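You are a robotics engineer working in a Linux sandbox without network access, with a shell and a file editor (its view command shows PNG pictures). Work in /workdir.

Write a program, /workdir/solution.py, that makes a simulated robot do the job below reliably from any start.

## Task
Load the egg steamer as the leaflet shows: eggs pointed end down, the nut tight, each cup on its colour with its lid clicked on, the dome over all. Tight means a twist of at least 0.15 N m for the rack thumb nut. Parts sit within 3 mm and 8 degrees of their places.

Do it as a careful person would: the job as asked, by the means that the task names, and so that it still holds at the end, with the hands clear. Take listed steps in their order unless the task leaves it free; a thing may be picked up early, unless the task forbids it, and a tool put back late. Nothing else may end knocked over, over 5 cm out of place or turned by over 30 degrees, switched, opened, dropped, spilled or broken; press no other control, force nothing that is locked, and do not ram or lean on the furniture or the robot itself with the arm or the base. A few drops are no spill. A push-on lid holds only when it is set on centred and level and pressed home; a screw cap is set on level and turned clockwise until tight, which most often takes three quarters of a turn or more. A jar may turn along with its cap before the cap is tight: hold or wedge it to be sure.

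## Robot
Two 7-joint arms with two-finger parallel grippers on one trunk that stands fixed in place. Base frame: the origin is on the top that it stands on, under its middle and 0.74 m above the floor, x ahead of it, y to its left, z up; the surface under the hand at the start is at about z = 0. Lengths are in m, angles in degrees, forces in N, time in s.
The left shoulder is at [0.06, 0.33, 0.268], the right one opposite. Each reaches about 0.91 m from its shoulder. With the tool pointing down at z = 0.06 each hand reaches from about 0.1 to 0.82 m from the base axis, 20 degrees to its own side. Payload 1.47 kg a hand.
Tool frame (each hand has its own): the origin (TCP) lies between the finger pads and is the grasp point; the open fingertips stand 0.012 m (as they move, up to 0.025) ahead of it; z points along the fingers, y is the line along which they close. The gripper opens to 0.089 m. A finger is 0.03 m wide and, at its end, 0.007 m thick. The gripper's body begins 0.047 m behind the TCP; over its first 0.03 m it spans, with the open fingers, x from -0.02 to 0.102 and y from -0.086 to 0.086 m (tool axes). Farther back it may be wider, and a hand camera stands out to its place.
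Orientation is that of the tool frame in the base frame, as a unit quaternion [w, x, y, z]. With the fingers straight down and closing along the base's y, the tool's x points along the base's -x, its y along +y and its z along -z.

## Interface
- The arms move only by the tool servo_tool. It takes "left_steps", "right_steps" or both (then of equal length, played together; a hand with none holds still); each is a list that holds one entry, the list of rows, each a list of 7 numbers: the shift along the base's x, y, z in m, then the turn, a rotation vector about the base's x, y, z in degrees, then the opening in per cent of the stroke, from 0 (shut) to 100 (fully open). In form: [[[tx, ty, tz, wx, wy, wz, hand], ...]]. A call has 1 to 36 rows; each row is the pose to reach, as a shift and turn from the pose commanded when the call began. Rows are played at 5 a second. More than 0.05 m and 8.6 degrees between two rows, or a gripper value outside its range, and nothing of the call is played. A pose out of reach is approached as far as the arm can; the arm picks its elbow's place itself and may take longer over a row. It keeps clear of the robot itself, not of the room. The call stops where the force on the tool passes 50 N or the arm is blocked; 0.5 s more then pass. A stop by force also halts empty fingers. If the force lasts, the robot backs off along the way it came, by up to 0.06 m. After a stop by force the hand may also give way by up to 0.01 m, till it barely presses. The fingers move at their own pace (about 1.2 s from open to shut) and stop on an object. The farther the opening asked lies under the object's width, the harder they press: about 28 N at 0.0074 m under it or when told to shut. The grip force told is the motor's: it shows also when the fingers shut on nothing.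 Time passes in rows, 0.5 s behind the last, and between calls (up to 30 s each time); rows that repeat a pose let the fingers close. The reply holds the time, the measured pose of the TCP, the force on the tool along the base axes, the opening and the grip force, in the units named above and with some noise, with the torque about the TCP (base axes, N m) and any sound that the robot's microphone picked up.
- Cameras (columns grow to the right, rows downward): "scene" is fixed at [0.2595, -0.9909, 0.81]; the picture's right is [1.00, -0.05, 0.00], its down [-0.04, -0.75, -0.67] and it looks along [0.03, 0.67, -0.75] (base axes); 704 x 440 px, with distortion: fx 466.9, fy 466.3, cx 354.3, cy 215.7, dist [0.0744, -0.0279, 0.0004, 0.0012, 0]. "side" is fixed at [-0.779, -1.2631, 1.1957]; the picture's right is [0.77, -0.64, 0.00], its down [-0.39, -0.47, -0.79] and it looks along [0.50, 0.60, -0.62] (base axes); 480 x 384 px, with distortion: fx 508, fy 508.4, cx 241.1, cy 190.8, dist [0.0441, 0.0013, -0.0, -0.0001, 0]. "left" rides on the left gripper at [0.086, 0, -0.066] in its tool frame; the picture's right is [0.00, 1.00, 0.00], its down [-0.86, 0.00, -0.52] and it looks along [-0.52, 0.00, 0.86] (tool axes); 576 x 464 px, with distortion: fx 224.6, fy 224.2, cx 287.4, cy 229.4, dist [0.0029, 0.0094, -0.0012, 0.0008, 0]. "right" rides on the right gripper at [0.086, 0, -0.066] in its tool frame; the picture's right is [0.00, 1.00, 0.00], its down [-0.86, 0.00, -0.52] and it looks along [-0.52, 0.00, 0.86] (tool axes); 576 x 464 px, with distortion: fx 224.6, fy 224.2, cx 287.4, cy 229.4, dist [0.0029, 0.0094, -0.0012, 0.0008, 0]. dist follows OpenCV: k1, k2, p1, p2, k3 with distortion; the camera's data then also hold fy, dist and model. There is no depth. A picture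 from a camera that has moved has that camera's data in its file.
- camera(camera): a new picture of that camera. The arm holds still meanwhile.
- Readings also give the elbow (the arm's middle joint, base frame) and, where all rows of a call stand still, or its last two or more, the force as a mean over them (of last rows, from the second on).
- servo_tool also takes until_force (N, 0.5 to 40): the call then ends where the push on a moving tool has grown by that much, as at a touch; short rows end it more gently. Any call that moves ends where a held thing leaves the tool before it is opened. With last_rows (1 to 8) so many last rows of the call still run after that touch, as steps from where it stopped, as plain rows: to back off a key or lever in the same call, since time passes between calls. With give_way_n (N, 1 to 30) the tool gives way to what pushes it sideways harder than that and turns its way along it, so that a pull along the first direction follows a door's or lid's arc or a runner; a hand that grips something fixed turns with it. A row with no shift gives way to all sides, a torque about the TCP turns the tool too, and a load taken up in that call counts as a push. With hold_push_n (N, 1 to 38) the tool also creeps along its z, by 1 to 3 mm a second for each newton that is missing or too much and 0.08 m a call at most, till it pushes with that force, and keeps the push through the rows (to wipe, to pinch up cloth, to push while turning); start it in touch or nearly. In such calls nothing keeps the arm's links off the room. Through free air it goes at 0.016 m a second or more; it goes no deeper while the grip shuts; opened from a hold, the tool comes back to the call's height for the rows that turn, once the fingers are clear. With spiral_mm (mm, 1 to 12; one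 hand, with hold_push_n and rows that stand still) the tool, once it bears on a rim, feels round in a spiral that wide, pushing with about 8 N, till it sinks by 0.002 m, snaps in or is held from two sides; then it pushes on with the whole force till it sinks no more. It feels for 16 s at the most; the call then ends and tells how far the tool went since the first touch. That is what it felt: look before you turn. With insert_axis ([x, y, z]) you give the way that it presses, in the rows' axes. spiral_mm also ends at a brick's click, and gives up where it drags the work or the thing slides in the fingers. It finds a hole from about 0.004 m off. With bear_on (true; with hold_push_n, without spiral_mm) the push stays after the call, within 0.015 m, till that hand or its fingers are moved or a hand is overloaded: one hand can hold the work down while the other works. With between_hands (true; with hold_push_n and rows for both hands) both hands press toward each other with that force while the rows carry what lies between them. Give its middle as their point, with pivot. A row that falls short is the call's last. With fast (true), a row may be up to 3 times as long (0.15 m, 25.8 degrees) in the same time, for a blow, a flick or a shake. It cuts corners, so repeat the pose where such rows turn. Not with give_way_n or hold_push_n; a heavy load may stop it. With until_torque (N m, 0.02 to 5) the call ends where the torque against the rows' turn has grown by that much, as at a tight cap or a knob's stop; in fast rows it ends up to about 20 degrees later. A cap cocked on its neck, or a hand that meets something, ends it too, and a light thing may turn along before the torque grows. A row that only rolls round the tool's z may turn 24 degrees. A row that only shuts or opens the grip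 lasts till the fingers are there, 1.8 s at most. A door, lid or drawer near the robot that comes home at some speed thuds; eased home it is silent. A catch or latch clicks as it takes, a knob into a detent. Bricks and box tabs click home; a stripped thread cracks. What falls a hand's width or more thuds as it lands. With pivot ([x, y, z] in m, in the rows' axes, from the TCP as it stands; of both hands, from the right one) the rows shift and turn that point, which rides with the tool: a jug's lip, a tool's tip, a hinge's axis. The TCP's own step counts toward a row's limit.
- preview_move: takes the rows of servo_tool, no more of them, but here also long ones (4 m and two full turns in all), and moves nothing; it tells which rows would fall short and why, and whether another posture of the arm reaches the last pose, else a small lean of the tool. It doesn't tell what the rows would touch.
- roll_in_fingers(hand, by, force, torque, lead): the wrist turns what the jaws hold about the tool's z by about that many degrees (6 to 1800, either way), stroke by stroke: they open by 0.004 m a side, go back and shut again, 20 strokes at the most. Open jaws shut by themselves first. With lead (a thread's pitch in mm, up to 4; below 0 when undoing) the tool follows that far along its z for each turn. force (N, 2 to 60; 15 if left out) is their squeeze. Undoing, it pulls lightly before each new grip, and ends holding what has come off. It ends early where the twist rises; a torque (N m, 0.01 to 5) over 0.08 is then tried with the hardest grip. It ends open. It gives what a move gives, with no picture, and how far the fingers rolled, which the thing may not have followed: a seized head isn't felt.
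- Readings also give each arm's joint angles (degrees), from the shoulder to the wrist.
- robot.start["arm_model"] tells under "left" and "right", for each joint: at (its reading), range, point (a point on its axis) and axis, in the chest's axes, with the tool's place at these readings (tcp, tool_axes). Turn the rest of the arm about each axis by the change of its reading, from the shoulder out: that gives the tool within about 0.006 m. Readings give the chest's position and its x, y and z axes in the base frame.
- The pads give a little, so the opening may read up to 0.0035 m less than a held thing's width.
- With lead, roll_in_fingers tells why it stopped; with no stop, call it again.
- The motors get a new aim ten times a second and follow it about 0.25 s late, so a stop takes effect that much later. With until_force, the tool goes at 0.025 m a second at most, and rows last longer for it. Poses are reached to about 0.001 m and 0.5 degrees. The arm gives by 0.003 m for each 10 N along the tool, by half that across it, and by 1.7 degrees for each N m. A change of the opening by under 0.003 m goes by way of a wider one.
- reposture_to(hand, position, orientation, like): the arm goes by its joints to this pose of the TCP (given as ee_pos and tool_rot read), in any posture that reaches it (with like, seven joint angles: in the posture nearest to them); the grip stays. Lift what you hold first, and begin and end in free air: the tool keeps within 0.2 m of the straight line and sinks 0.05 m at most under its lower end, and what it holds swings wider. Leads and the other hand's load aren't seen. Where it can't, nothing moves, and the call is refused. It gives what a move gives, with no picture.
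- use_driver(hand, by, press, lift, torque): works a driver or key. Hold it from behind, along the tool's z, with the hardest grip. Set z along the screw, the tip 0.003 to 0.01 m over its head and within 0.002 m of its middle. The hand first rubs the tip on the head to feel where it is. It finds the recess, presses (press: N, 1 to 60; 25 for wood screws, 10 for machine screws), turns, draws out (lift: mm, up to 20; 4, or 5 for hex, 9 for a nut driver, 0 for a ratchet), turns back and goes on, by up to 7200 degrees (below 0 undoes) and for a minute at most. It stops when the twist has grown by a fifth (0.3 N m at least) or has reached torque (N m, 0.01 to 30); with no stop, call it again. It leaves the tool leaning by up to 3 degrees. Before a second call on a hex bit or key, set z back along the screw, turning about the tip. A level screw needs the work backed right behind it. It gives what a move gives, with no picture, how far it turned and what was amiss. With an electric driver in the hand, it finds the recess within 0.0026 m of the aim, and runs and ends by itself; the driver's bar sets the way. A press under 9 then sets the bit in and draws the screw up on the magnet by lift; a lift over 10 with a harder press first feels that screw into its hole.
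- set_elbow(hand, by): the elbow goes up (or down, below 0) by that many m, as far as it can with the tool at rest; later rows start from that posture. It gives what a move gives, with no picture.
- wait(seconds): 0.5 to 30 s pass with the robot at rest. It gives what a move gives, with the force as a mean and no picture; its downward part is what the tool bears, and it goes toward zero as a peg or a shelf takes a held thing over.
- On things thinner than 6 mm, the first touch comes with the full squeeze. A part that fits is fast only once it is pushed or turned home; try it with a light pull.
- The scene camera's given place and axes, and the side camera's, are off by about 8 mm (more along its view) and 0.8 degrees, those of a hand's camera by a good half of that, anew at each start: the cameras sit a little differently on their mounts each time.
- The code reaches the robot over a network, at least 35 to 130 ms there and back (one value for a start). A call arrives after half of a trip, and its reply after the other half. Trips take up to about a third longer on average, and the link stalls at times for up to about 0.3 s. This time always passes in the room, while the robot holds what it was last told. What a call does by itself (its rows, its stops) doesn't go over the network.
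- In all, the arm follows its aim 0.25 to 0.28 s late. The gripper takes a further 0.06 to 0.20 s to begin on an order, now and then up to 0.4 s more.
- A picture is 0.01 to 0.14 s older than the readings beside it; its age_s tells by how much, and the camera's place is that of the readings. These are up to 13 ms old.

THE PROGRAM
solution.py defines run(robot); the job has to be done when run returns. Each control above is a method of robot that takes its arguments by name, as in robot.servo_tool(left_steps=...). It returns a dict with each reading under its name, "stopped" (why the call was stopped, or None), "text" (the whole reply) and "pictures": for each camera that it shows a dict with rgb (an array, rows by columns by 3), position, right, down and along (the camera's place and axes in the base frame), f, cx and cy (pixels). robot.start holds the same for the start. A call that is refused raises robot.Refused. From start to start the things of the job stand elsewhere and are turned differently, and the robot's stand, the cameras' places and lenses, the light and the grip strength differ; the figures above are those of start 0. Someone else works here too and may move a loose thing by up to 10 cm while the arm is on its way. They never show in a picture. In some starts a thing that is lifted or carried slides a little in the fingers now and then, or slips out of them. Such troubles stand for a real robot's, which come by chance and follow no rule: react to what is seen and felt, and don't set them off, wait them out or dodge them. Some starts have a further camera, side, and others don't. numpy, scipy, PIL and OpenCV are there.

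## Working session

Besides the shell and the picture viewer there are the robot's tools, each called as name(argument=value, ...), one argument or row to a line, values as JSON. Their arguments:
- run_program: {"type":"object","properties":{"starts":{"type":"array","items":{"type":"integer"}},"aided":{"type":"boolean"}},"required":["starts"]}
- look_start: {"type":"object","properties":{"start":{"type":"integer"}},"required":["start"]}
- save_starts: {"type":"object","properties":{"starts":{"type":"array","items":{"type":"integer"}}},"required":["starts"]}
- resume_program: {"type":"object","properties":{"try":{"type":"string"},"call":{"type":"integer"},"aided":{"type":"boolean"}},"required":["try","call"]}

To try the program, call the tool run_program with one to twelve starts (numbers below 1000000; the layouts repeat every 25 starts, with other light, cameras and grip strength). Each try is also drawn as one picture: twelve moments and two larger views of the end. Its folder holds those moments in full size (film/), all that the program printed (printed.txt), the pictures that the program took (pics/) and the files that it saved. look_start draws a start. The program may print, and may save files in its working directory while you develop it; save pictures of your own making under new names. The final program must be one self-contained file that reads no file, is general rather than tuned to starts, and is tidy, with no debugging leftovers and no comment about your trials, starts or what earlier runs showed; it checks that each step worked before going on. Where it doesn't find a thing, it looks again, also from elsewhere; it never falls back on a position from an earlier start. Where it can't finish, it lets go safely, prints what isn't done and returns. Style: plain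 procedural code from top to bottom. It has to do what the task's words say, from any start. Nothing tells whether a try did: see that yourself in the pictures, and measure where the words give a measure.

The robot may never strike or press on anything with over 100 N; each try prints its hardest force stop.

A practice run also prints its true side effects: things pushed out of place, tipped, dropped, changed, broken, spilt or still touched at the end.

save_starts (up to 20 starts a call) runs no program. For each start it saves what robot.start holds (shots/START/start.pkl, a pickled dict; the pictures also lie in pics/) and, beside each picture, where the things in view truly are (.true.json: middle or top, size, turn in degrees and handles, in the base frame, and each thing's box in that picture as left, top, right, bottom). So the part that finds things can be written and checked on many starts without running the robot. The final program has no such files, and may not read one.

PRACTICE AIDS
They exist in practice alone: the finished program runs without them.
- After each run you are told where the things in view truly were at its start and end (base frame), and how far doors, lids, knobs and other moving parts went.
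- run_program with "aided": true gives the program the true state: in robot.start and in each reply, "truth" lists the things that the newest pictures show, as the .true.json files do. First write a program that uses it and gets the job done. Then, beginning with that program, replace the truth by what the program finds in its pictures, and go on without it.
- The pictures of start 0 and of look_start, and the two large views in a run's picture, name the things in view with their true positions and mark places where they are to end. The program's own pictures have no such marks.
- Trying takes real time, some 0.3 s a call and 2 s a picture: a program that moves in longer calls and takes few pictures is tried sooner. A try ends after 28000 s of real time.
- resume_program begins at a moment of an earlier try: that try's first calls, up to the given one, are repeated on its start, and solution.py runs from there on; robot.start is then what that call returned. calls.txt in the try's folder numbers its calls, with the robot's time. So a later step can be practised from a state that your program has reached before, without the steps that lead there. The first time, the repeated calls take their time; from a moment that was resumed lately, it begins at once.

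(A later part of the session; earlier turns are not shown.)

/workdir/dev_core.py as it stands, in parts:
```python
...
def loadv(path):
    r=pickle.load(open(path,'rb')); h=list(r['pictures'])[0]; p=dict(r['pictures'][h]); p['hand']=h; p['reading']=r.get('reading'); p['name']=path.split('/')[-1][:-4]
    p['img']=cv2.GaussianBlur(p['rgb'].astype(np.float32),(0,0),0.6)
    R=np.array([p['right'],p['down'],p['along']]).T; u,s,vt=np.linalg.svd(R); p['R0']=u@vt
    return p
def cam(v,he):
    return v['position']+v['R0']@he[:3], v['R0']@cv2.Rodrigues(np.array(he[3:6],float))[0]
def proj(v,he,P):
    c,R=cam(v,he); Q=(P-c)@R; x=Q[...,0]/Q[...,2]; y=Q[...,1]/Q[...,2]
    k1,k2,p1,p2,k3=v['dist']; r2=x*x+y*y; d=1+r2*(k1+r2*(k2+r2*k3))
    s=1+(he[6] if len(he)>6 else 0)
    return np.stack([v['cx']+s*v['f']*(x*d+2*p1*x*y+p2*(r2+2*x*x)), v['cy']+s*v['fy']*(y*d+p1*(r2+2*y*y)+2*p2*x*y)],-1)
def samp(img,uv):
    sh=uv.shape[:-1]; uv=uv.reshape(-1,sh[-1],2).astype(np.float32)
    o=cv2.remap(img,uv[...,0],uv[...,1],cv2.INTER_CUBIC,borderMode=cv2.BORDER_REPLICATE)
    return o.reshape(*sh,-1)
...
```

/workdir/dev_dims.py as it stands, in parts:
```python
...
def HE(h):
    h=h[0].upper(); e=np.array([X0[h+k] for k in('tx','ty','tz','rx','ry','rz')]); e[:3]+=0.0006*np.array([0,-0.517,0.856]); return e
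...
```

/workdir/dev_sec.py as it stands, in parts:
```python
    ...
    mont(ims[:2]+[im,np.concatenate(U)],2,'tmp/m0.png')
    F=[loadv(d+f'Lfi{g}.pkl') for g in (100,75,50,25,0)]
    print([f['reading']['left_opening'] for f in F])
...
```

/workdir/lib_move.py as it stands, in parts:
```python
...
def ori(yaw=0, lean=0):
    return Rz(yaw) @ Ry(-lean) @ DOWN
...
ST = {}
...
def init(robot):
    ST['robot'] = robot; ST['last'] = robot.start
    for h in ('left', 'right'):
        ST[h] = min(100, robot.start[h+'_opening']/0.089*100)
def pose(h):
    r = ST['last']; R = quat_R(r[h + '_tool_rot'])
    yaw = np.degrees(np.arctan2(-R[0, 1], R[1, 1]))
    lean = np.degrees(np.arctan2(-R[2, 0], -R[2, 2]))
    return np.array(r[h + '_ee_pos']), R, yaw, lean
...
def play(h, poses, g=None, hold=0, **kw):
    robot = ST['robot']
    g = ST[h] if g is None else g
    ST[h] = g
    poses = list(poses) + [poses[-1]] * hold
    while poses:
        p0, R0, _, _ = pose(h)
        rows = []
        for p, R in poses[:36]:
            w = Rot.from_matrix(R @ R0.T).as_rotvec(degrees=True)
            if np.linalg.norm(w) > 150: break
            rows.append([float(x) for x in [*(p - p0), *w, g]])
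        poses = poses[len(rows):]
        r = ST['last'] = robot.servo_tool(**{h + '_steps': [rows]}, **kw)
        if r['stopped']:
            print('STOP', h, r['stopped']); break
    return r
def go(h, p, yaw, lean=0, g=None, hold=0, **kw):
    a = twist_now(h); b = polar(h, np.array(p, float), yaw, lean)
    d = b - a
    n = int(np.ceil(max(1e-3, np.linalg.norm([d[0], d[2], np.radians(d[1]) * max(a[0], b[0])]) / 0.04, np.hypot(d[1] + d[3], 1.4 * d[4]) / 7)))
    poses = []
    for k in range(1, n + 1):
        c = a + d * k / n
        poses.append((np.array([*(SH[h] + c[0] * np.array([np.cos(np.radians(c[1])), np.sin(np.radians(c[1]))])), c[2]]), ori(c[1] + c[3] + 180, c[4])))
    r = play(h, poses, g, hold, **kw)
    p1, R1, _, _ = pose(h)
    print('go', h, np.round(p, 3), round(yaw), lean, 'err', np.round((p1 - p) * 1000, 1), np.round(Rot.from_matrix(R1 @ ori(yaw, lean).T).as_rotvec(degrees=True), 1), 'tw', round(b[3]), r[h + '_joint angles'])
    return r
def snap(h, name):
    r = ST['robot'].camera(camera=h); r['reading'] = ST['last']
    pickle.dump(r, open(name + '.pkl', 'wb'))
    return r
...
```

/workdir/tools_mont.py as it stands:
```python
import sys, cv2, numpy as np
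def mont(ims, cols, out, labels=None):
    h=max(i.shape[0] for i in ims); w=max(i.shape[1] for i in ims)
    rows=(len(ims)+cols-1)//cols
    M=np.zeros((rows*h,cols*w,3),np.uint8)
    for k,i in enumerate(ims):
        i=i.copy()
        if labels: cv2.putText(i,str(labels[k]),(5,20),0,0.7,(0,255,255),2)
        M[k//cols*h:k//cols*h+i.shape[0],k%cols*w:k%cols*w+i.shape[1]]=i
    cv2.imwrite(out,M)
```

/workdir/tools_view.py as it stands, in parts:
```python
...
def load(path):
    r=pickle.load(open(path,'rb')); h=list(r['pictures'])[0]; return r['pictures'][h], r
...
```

View /workdir/tmp/m0.png

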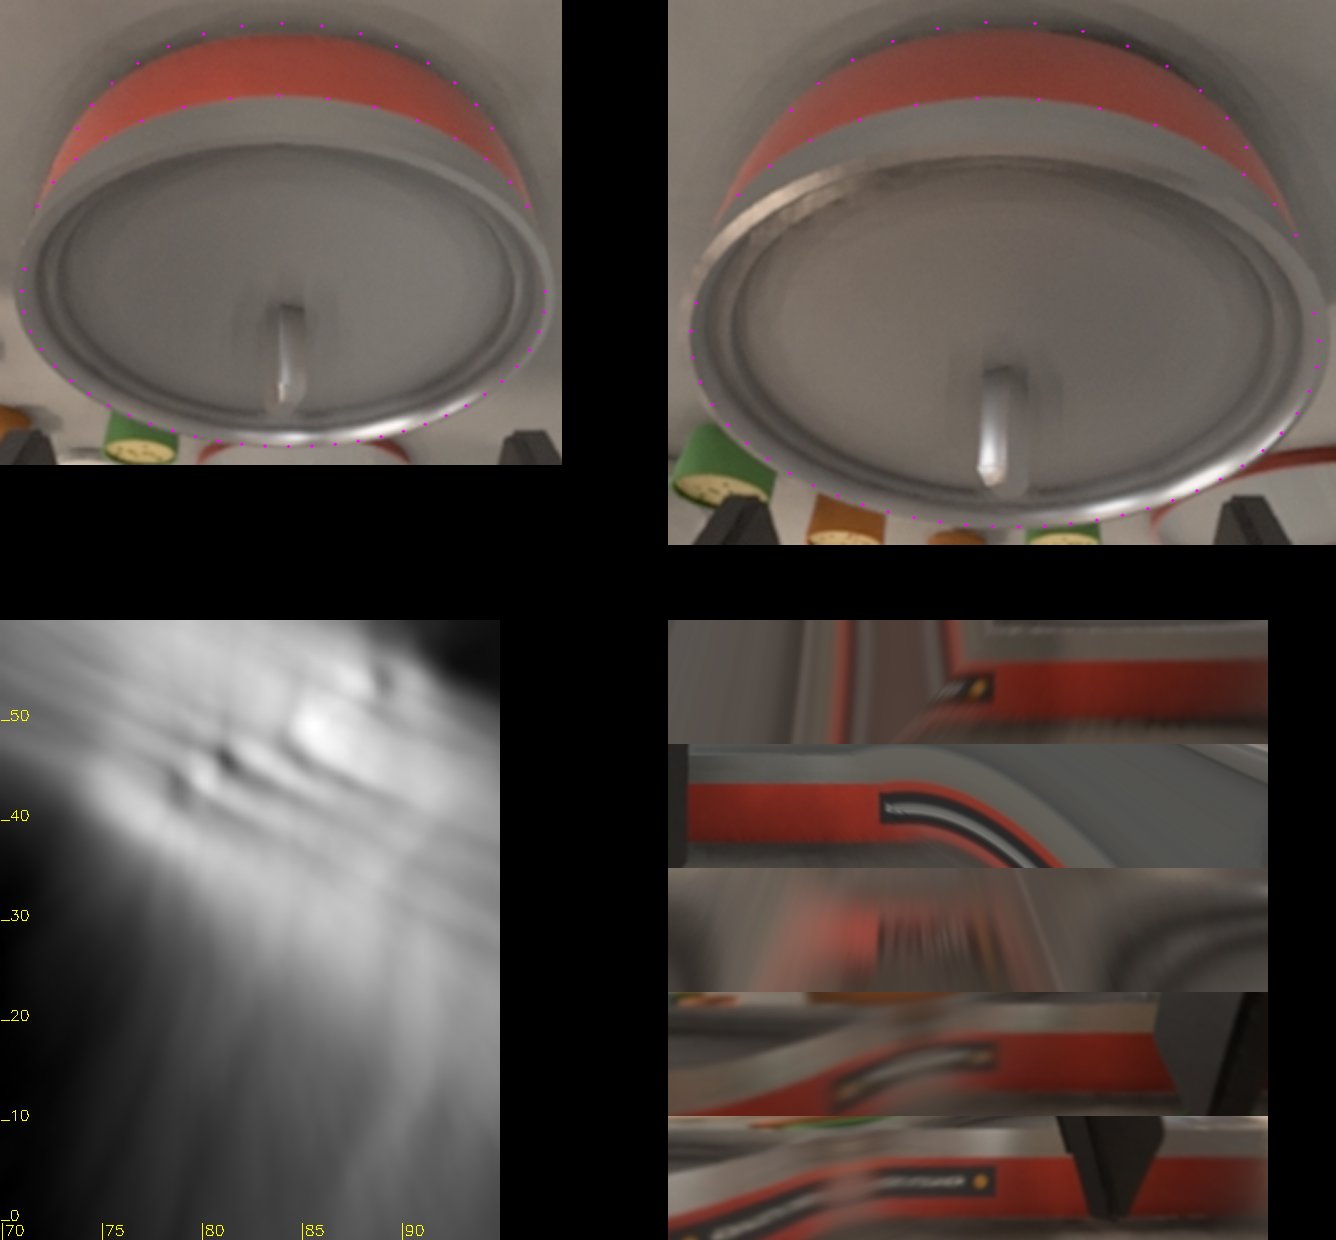

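View /workdir/tmp/m1.png

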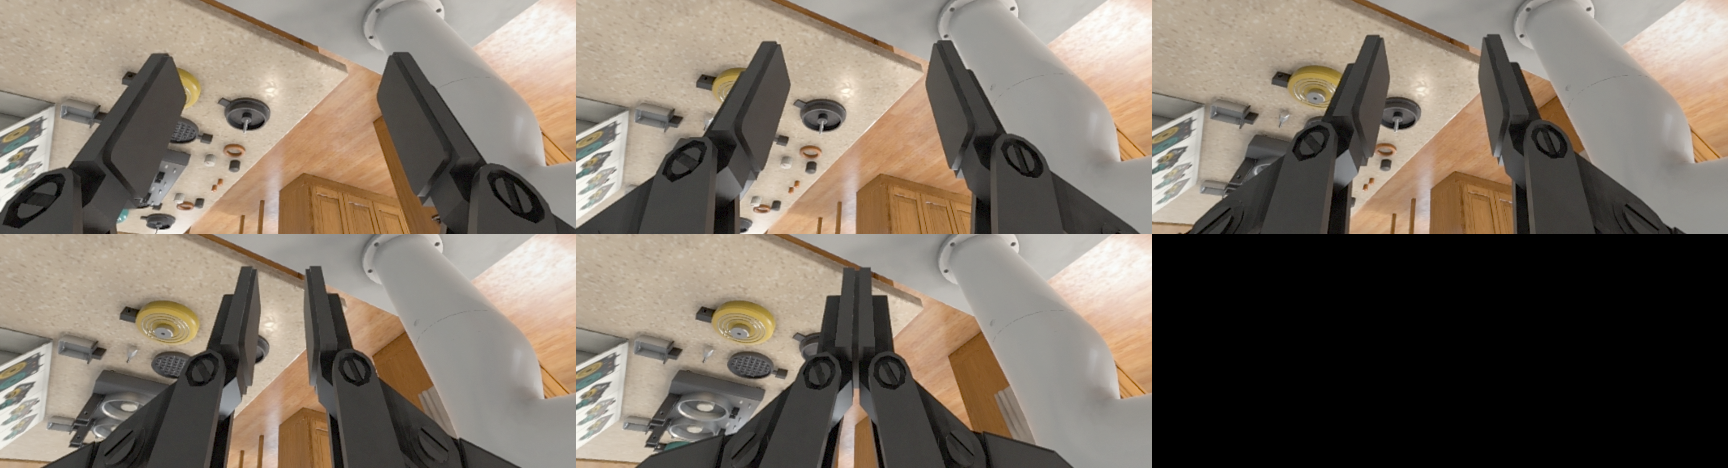

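```bash
cd /workdir; cat > dev_fing.py <<'E'
from dev_dims import *
ims=[]
for g in (100,50,0):
    v=loadv(d+f'Lfi{g}.pkl'); r=v['reading']; q=r['left_tool_rot']; R=Rot.from_quat([*q[1:],q[0]]).as_matrix(); p=np.array(r['left_ee_pos'])
    print(R.T@(v['position']-p), R.T@v['R0'][:,2], R.T@(cam(v,HE('l'))[0]-p))
    Z,Y=np.meshgrid(np.arange(-.06,.035,.0002),np.arange(-.005,.095,.0002),indexing='ij')
    P=np.stack([Z*0+.015,Y,Z],-1)@R.T+p
    im=(255*(np.clip(samp(v['img'],proj(v,HE('l'),P)),0,255)/255)**.6).astype(np.uint8)[...,::-1].copy()
    for z in range(-60,35,10): cv2.line(im,(0,(z+60)*5),(500,(z+60)*5),(0,255,255),1); cv2.putText(im,str(z),(0,(z+60)*5),0,.4,(0,255,255))
    for y in range(0,95,10): cv2.line(im,((y+5)*5,0),((y+5)*5,475),(0,255,255),1); cv2.putText(im,str(y),((y+5)*5,470),0,.4,(0,255,255))
    ims.append(im)
a=cv2.imread('shots/9/pics/000_scene.png')[20:140,410:530]; b=cv2.imread('shots/12/pics/000_scene.png')[70:240,70:240]; c=cv2.imread('shots/15/pics/000_scene.png')[0:140,300:440]
ims+=[cv2.resize(i,(475,475),interpolation=cv2.INTER_CUBIC) for i in (a,b,c)]
mont(ims,3,'tmp/m0.png')
E
python3 dev_fing.py
```

```text
[ 0.0867  0.0009 -0.0669] [-0.5178 -0.0001  0.8555] [ 0.0809  0.0034 -0.0569]
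[ 0.0866  0.0009 -0.0666] [-0.5178 -0.0005  0.8555] [ 0.0807  0.0034 -0.0566]
[ 0.0866  0.0008 -0.0669] [-0.5177  0.0003  0.8556] [ 0.0808  0.0033 -0.0568]
```

View /workdir/tmp/m0.png

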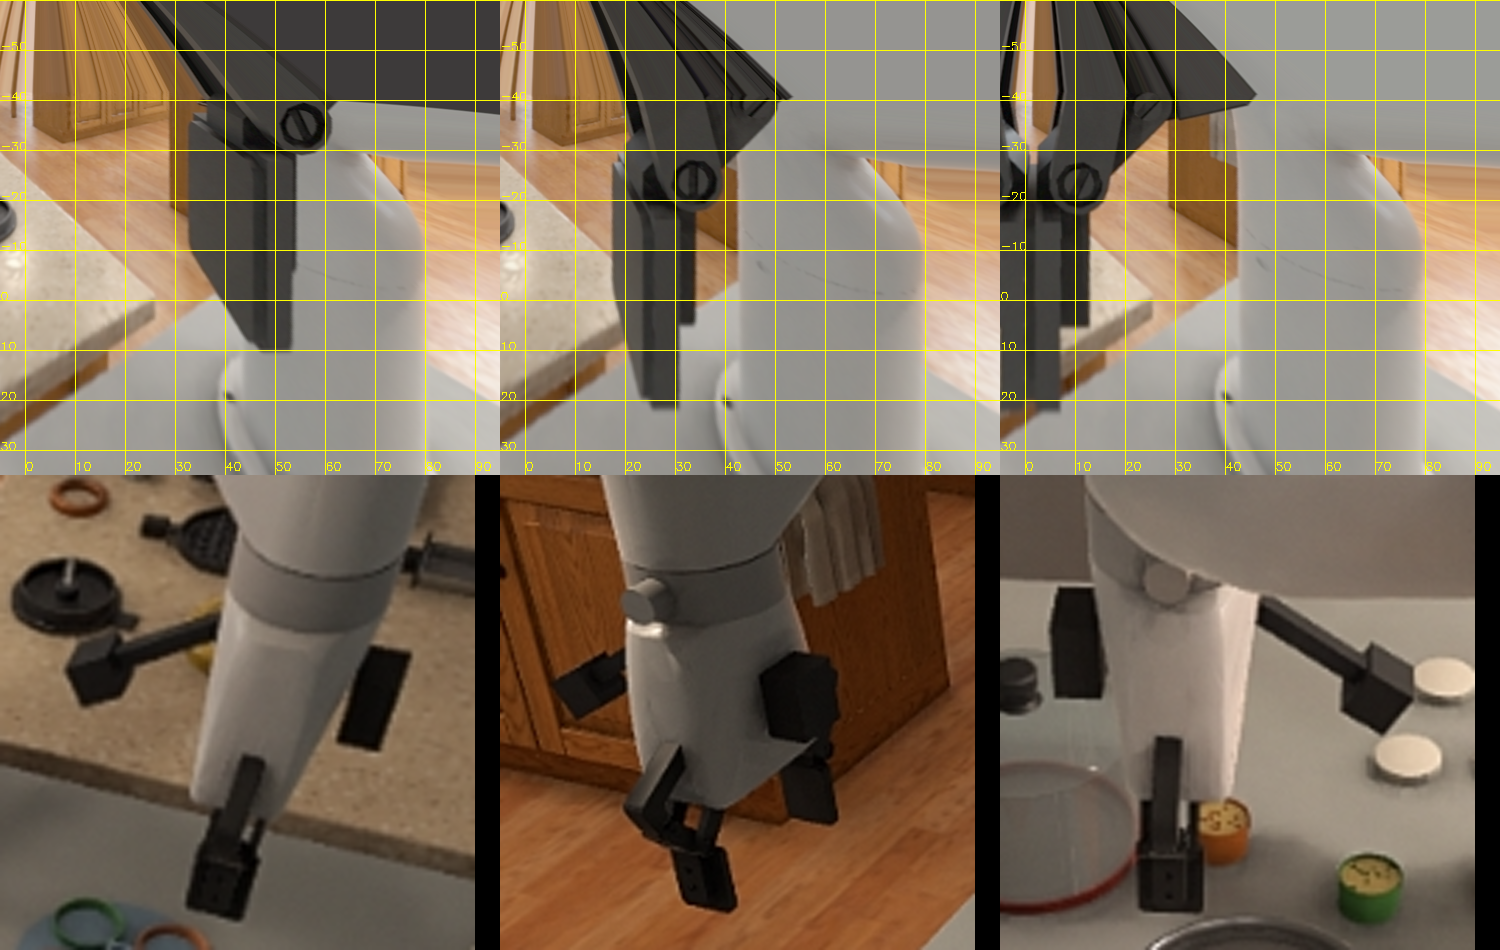

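```bash
cd /workdir; python3 - <<'E'
from dev_dims import *
for h in 'LR':
    A=[];B=[];N=[];W=[]
    for f in sorted(glob.glob(d+h+'*.pkl')):
        v=loadv(f); r=v['reading']; hh=v['hand']; q=r[hh+'_tool_rot']; R=Rot.from_quat([*q[1:],q[0]]).as_matrix(); p=np.array(r[hh+'_ee_pos'])
        A.append(np.c_[R,np.eye(3)]); B.append(v['position']-p); N.append(v['name']); W.append(Rot.from_matrix(R.T@v['R0']))
    x=np.linalg.lstsq(np.concatenate(A),np.concatenate(B),rcond=None)[0]; print(h,x*1000)
    res=(np.concatenate(A)@x-np.concatenate(B)).reshape(-1,3)*1000; print(res.std(0),np.abs(res).max(0))
    W=Rot.concatenate(W); m=W.mean(); print(m.as_matrix(),(m.inv()*W).as_rotvec(degrees=True).std(0))
for s in range(8):
    r=pickle.load(open(f'shots/{s}/start.pkl','rb'))
    print(s,[(r['pictures'][h]['position']-np.array(r[h+'_ee_pos']))*1000 for h in('left','right')], [r['pictures'][h]['f'] for h in('left','right')],r['pictures']['left']['rgb'].shape,r['pictures']['left']['along'])
E
```

```text
L [ 86.4782   0.0162 -66.1291  -0.624   -0.522    0.7504]
[0.1423 0.1597 0.1834] [0.3907 0.3426 0.3813]
[[-0.0008 -0.8559 -0.5171]
 [ 1.     -0.0007 -0.0004]
 [-0.     -0.5171  0.8559]] [0.0471 0.0425 0.0575]
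R [ 86.4243  -0.0166 -66.1037  -0.2393  -0.0937  -0.5481]
[0.1989 0.1653 0.1541] [0.4002 0.3291 0.2823]
[[-0.0006 -0.8559 -0.5171]
 [ 1.     -0.0004 -0.0004]
 [ 0.0002 -0.5171  0.8559]] [0.0445 0.0379 0.058 ]
0 [array([-86.9,  -0.4,  66.9]), array([-86.4,  -0.1,  65.7])] [224.6, 224.6] (464, 576, 3) [ 0.5174 -0.0005 -0.8557]
1 [array([-87.2,   0. ,  66.9]), array([-86.4,   0. ,  65.7])] [224.6, 224.6] (464, 576, 3) [ 0.516   0.0005 -0.8565]
2 [array([-86.8,   0.9,  67. ]), array([-86.3,   0.2,  65.3])] [224.6, 224.6] (464, 576, 3) [ 0.5178  0.0004 -0.8555]
3 [array([-87. ,   0.5,  66.5]), array([-86.5,   0.3,  65.9])] [224.6, 224.6] (464, 576, 3) [ 0.5183  0.0002 -0.8552]
4 [array([-86.3,   0.9,  66.6]), array([-86.7,   0.5,  65.7])] [224.6, 224.6] (464, 576, 3) [ 0.5182  0.0001 -0.8553]
5 [array([-87. ,   0.2,  66.7]), array([-86.3,   0. ,  65.8])] [224.6, 224.6] (464, 576, 3) [ 0.5172 -0.0006 -0.8559]
6 [array([-85.6,  -0.2,  66.8]), array([-86.1,   0.2,  65.8])] [224.6, 224.6] (464, 576, 3) [ 0.5174  0.0004 -0.8558]
7 [array([-86.1,  -0.8,  67. ]), array([-86.2,  -0.3,  65.6])] [224.6, 224.6] (464, 576, 3) [ 0.5177 -0.0007 -0.8556]
```

```bash
cd /workdir; python3 - <<'E'
import cv2
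from tools_mont import mont
ims=[cv2.imread(f'shots/{s}/pics/000_left.png')[:280,40:536] for s in range(1,21)]
mont(ims,4,'tmp/m0.png',range(1,21))
E
```

```text
(no output)
```

View /workdir/tmp/m0.png

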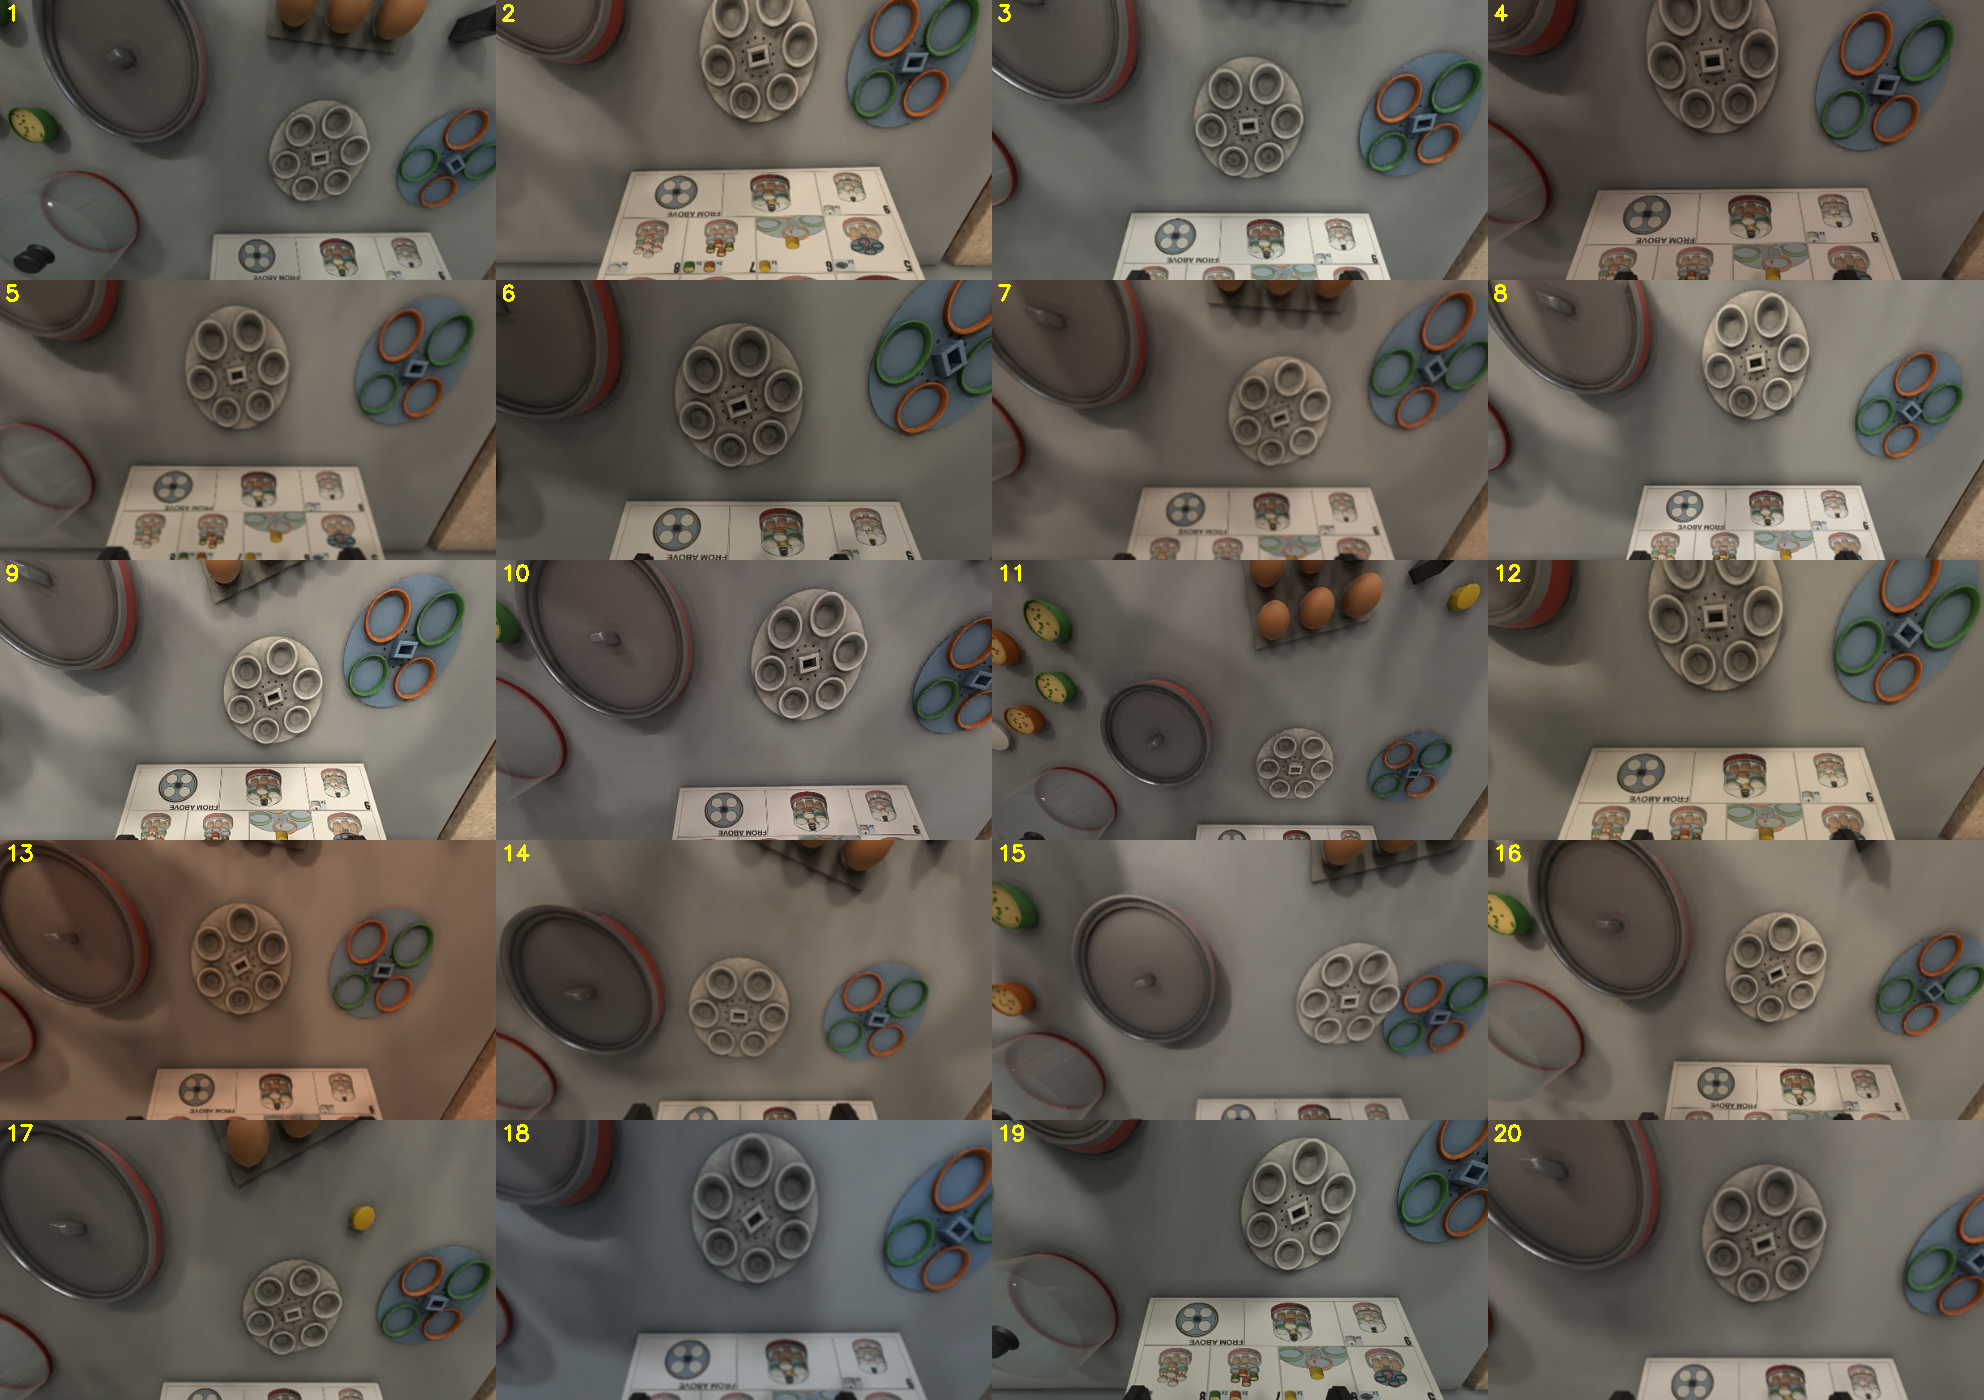

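```bash
cd /workdir; python3 - <<'E'
s=open('lib_move.py').read()
s=s.replace("    print('go', h,","    log('go', h,").replace("print('STOP', h, r['stopped'])","log('STOP', h, r['stopped'])")
s+='''
def log(*a):
    with open('log.txt', 'a') as f: print(*a, file=f)
def tell(h, tag):
    r = ST['last']
    extra = [l for l in r['text'].split('\\n') if not l.startswith(('left', 'right', 'chest', 'clock', 'head'))]
    log('  ', tag, r['clock'], r[h + '_ee_pos'], 'F', r[h + '_ft_force'], 'M', r[h + '_moment'], 'open', r[h + '_opening'], r[h + '_gripper_force'], extra)
def line(h, p, R=None, step=0.02, g=None, hold=0, **kw):
    p0, R0, _, _ = pose(h); p = np.array(p, float)
    R = R0 if R is None else R
    n = int(np.ceil(max(1e-6, np.linalg.norm(p - p0)) / step))
    return play(h, [(p0 + (p - p0) * k / n, R) for k in range(1, n + 1)], g, hold, **kw)
def settle(h, p, R):
    for k in range(3):
        e = pose(h)[0] - p
        if np.linalg.norm(e) < 0.0004: break
        line(h, p, R)
    log('   settle', k, np.round((pose(h)[0] - p) * 1000, 1))
def grip(h, w):
    g = float(np.clip(w / 0.0889 * 100, 0, 100)); ST[h] = g
    ST['last'] = ST['robot'].servo_tool(**{h + '_steps': [[[0, 0, 0, 0, 0, 0, g]]]})
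    tell(h, 'grip %.4f' % w)
def truth(r, name):
    log('   truth', [(t['centre'], t['yaw'], t['tilt']) for t in r['truth'] if name in t['name']])
def pick(h, xy, z, yaw, w, sq, name, zs, lean=0):
    R = ori(yaw, lean); p = np.array([*xy, z])
    go(h, [*xy, zs], yaw, lean, (w + 0.008) / 0.0889 * 100)
    line(h, p + [0, 0, 0.04], R); settle(h, p + [0, 0, 0.04], R); truth(snap(h, name + '_pre'), name[:3])
    line(h, p, R, 0.005, until_force=6); tell(h, 'down'); settle(h, p, R)
    grip(h, w - sq)
    line(h, [*xy, zs], R); tell(h, 'lifted')
def put(h, xy, z, drop, yaw, w, name, zs, lean=0, force=6, release=True):
    R = ori(yaw, lean); p = np.array([*xy, z])
    go(h, [*xy, zs], yaw, lean)
    line(h, p + [0, 0, drop], R); settle(h, p + [0, 0, drop], R); truth(snap(h, name + '_over'), name[:3])
    line(h, p - [0, 0, 0.005], R, 0.0015, until_force=force); tell(h, 'put %.4f' % z)
    if release:
        grip(h, w + 0.008)
        line(h, [*xy, z + 0.05], R); tell(h, 'up'); truth(snap(h, name + '_post'), name[:3])
        line(h, [*xy, zs], R)
B = np.array([0.3200, -0.2093]); BA = -80
def at(r, a): return B + r * np.array([np.cos(np.radians(BA + a)), np.sin(np.radians(BA + a))])
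'''
open('lib_move.py','w').write(s)
E
cat lib_move.py > solution.py; cat >> solution.py <<'E'
def run(robot):
    init(robot)
    go('right', [0.25, -0.68, 0.3], 90)
    ST['last'] = robot.set_elbow(hand='right', by=0.3); log(ST['last']['right_joint angles'], ST['last']['stopped']); tell('right', 'elbow')
    pick('left', (0.3976, 0.0522), 0.032, 121.74, 0.019, 0.019, 'rack', 0.13)
    snap('left', 'rack_held')
    put('left', B, 0.072, 0.043, 100, 0.019, 'rack', 0.14)
    eggs = [(0.2214, -0.0479), (0.2214, 0.0101), (0.2224, 0.0681), (0.1634, -0.0469), (0.1634, 0.0111), (0.1644, 0.0691)]
    for k, (e, a, ty) in enumerate(zip(eggs, (0, 60, 300, 120, 240, 180), (190, 70, 130, 130, 70, 190))):
        pick('left', e, 0.052, 134, 0.0425, 0.003, f'egg{k}', 0.15)
        put('left', at(0.053, a), 0.092, 0.03, ty, 0.0425, f'egg{k}', 0.17, force=3)
    pick('left', (0.1224, 0.1998), 0.052, 104.2, 0.019, 0.019, 'post', 0.18, lean=20)
    put('left', B, 0.112, 0.03, 100, 0.019, 'post', 0.18, lean=20)
    go('left', [0.35, 0.1, 0.25], 100)
E
```

```text
(no output)
```

run_program(
  starts=[0],
  aided=true,
)

```text
start 0: the program ran to its end; ended at 236 s after 180 calls; force stops 0; side effects: none; picture: runs/008_start0/film.png
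truly, at the start (base frame, m): egg steamer base middle [0.32, -0.209, 0.039], turned -80.0 degrees; egg rack middle [0.398, 0.052, 0.01], turned -58.0 degrees; brown egg middle [0.164, 0.069, 0.032], turned -91.0 degrees; brown egg middle [0.163, 0.011, 0.032], turned -91.0 degrees; brown egg middle [0.163, -0.047, 0.032], turned -91.0 degrees; brown egg middle [0.222, 0.068, 0.032], turned -91.0 degrees; brown egg middle [0.221, 0.01, 0.032], turned -91.0 degrees; brown egg middle [0.221, -0.048, 0.032], turned -91.0 degrees; tier post middle [0.123, 0.2, 0.041], turned -76.0 degrees; cup rack middle [0.36, 0.268, 0.01], turned -119.0 degrees; green egg bite cup middle [0.161, -0.291, 0.015], turned -113.0 degrees; orange egg bite cup middle [0.19, -0.368, 0.015], turned -117.0 degrees; green egg bite cup middle [0.319, -0.392, 0.015], turned -81.0 degrees; orange egg bite cup middle [0.236, -0.449, 0.015], turned -91.0 degrees; steamer dome middle [0.457, -0.43, 0.075], turned -88.0 degrees; rack thumb nut middle [0.203, 0.199, 0.009], turned -102.0 degrees
truly, at the end (base frame, m): egg steamer base middle [0.32, -0.209, 0.039], turned -80.0 degrees; egg rack middle [0.32, -0.209, 0.05], turned -80.0 degrees; brown egg middle [0.311, -0.157, 0.072], turned -35.0 degrees; brown egg middle [0.271, -0.192, 0.072], turned -155.0 degrees; brown egg middle [0.361, -0.176, 0.072], turned -95.0 degrees; brown egg middle [0.279, -0.244, 0.072], turned -95.0 degrees; brown egg middle [0.371, -0.227, 0.072], turned -155.0 degrees; brown egg middle [0.33, -0.261, 0.072], turned -35.0 degrees; tier post middle [0.321, -0.209, 0.101], turned -80.0 degrees; cup rack middle [0.36, 0.268, 0.01], turned -119.0 degrees; green egg bite cup middle [0.161, -0.291, 0.015], turned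 -113.0 degrees; orange egg bite cup middle [0.19, -0.368, 0.015], turned -117.0 degrees; green egg bite cup middle [0.319, -0.392, 0.015], turned -81.0 degrees; orange egg bite cup middle [0.236, -0.449, 0.015], turned -91.0 degrees; steamer dome middle [0.457, -0.43, 0.075], turned -88.0 degrees; rack thumb nut middle [0.203, 0.199, 0.009], turned -102.0 degrees
```

```bash
cd /workdir; sed -e 's/  */ /g; s/, / /g; s/^go //' runs/008_start0/log.txt | grep -v '^left\|truth' | cut -c1-220 | awk 'NR<48 || NR>88'
```

```text
right [ 0.25 -0.68 0.3 ] 90 0 err [-0.9 -0.8 0. ] [ 0.1 -0.2 0. ] tw -28 [-46.5 -16.1 -13.4 121.2 -3.6 74.5 31.6]
[-46.4 -16.1 -13.4 121.2 -3.6 74.5 31.7] None
 elbow 4.4 [0.2495 -0.6807 0.3002] F [-0.2 0.1 0.2] M [-0.02 0.0 0.0] open 0.0889 0.1 []
 settle 2 [ 0.5 -0.8 0.8]
 down 14.8 [0.3971 0.0531 0.0313] F [-0.3 -0.6 -0.6] M [0.02 -0.03 0.01] open 0.0273 0.1 []
 settle 2 [-0.5 0.7 -0.6]
 grip 0.0000 18.7 [0.3971 0.053 0.0314] F [-0.2 1.1 1.4] M [0.16 0.11 0.03] open 0.0189 28.2 []
 lifted 20.4 [0.3983 0.0529 0.1296] F [0.3 0.2 -1.2] M [-0.01 -0.02 -0.01] open 0.0189 28.2 []
 settle 2 [-0.1 -0.4 -0.1]
STOP left stopped in row 32 (left hand): the force on the tool changed by as much as was asked; the commanded pose now lies on the row's line as far along as the tool got
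 put 0.0720 33.7 [0.3202 -0.2087 0.0718] F [0.3 0.3 -0.8] M [-0.02 -0.02 0.03] open 0.0189 27.3 ["stopped in row 32 (left hand): the force on the tool changed by as much as was asked; the commanded pose now lies on the r
 grip 0.0270 34.7 [0.3204 -0.2087 0.0719] F [0.0 -0.2 -0.8] M [-0.03 -0.03 0.0] open 0.0272 0.2 []
 up 35.9 [0.3189 -0.2085 0.1216] F [0.0 0.0 0.2] M [0.02 -0.02 -0.01] open 0.0272 0.0 []
 settle 2 [ 0. 0. -0.9]
 down 44.9 [0.2223 -0.0479 0.0521] F [0.5 0.6 -0.7] M [0.01 -0.04 -0.03] open 0.0504 0.1 []
 settle 1 [-0.3 0. 0.2]
 grip 0.0395 46.9 [0.2211 -0.0479 0.0523] F [-0.1 0.2 0.5] M [0.01 -0.02 -0.02] open 0.0409 2.8 []
 lifted 48.5 [0.2211 -0.0468 0.1501] F [-0.3 0.5 0.1] M [0.02 -0.02 0.0] open 0.0409 3.4 []
 settle 2 [-0.1 -0. 0.1]
STOP left stopped in row 20 (left hand): the force on the tool changed by as much as was asked; the commanded pose now lies on the row's line as far along as the tool got
 put 0.0920 58.3 [0.329 -0.2613 0.0965] F [0.2 -0.4 0.0] M [0.0 0.01 -0.01] open 0.0409 3.3 ["stopped in row 20 (left hand): the force on the tool changed by as much as was asked; the commanded pose now lies on the row's
 grip 0.0505 59.6 [0.329 -0.2612 0.0964] F [0.4 -0.2 0.3] M [-0.02 -0.01 -0.04] open 0.0504 0.0 []
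 up 60.8 [0.3289 -0.2607 0.1416] F [0.9 1.1 -0.2] M [-0.02 -0.02 0.01] open 0.0504 0.2 []
 settle 2 [-0.3 0.5 -0.4]
 down 70.4 [0.2214 0.01 0.0522] F [0.7 0.2 0.8] M [-0.01 0.0 0.01] open 0.0505 0.2 []
 settle 0 [ 0. -0.1 0.2]
 grip 0.0395 71.6 [0.2212 0.0101 0.0521] F [-0.2 -0.5 -0.1] M [-0.03 0.03 0.0] open 0.0406 2.8 []
 lifted 73.2 [0.2205 0.0101 0.1489] F [-0.6 1.1 -0.9] M [0.0 0.01 -0.03] open 0.0406 2.5 []
 settle 2 [-0.4 -1.1 0.2]
STOP left stopped in row 24 (left hand): the force on the tool changed by as much as was asked; the commanded pose now lies on the row's line as far along as the tool got
 put 0.0920 85.2 [0.3711 -0.2268 0.092] F [-0.1 0.5 0.7] M [0.04 -0.01 0.0] open 0.0406 2.9 ["stopped in row 24 (left hand): the force on the tool changed by as much as was asked; the commanded pose now lies on the row's
 grip 0.0505 86.4 [0.3711 -0.2268 0.0919] F [0.5 0.9 -0.1] M [0.0 -0.01 -0.01] open 0.0505 0.1 []
 up 87.6 [0.3691 -0.2274 0.1419] F [0.2 0.0 -0.6] M [0.0 0.0 0.0] open 0.0505 0.1 []
 settle 1 [ 0.2 -0.1 -0.1]
 down 95.8 [0.2216 0.0686 0.0521] F [0.2 -0.4 0.3] M [-0.02 0.01 0.02] open 0.0505 0.1 []
 settle 2 [-1. -0.4 0.1]
 grip 0.0395 99.3 [0.2214 0.0677 0.0521] F [0.8 -0.7 0.2] M [0.0 0.02 -0.01] open 0.0409 2.6 []
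 lifted 100.9 [0.2234 0.0683 0.1501] F [0.3 0.7 0.1] M [-0.01 -0.01 -0.01] open 0.0409 2.9 []
 settle 2 [0.3 0.7 0. ]
STOP left stopped in row 23 (left hand): the force on the tool changed by as much as was asked; the commanded pose now lies on the row's line as far along as the tool got
 put 0.0920 112.4 [0.2789 -0.2443 0.0918] F [-0.1 0.5 -0.3] M [0.0 0.02 0.0] open 0.0409 2.8 ["stopped in row 23 (left hand): the force on the tool changed by as much as was asked; the commanded pose now lies on the row'
 grip 0.0505 113.4 [0.2789 -0.2443 0.0917] F [0.2 0.2 -0.3] M [-0.01 -0.01 0.02] open 0.0502 0.0 []
 up 114.6 [0.2784 -0.2419 0.1425] F [0.1 0.2 0.2] M [-0.08 0.0 0.0] open 0.0502 0.1 []
 settle 2 [-0.3 0.9 0.9]
 down 123.9 [0.1626 -0.0473 0.0518] F [-0.4 -0.2 -0.2] M [0.01 0.04 0.01] open 0.0502 0.0 []
 settle 2 [-0.7 0.2 -0.7]
 grip 0.0395 127.4 [0.1627 -0.0469 0.0524] F [0.0 -0.2 1.7] M [0.01 0.0 0.0] open 0.0407 2.9 []
```

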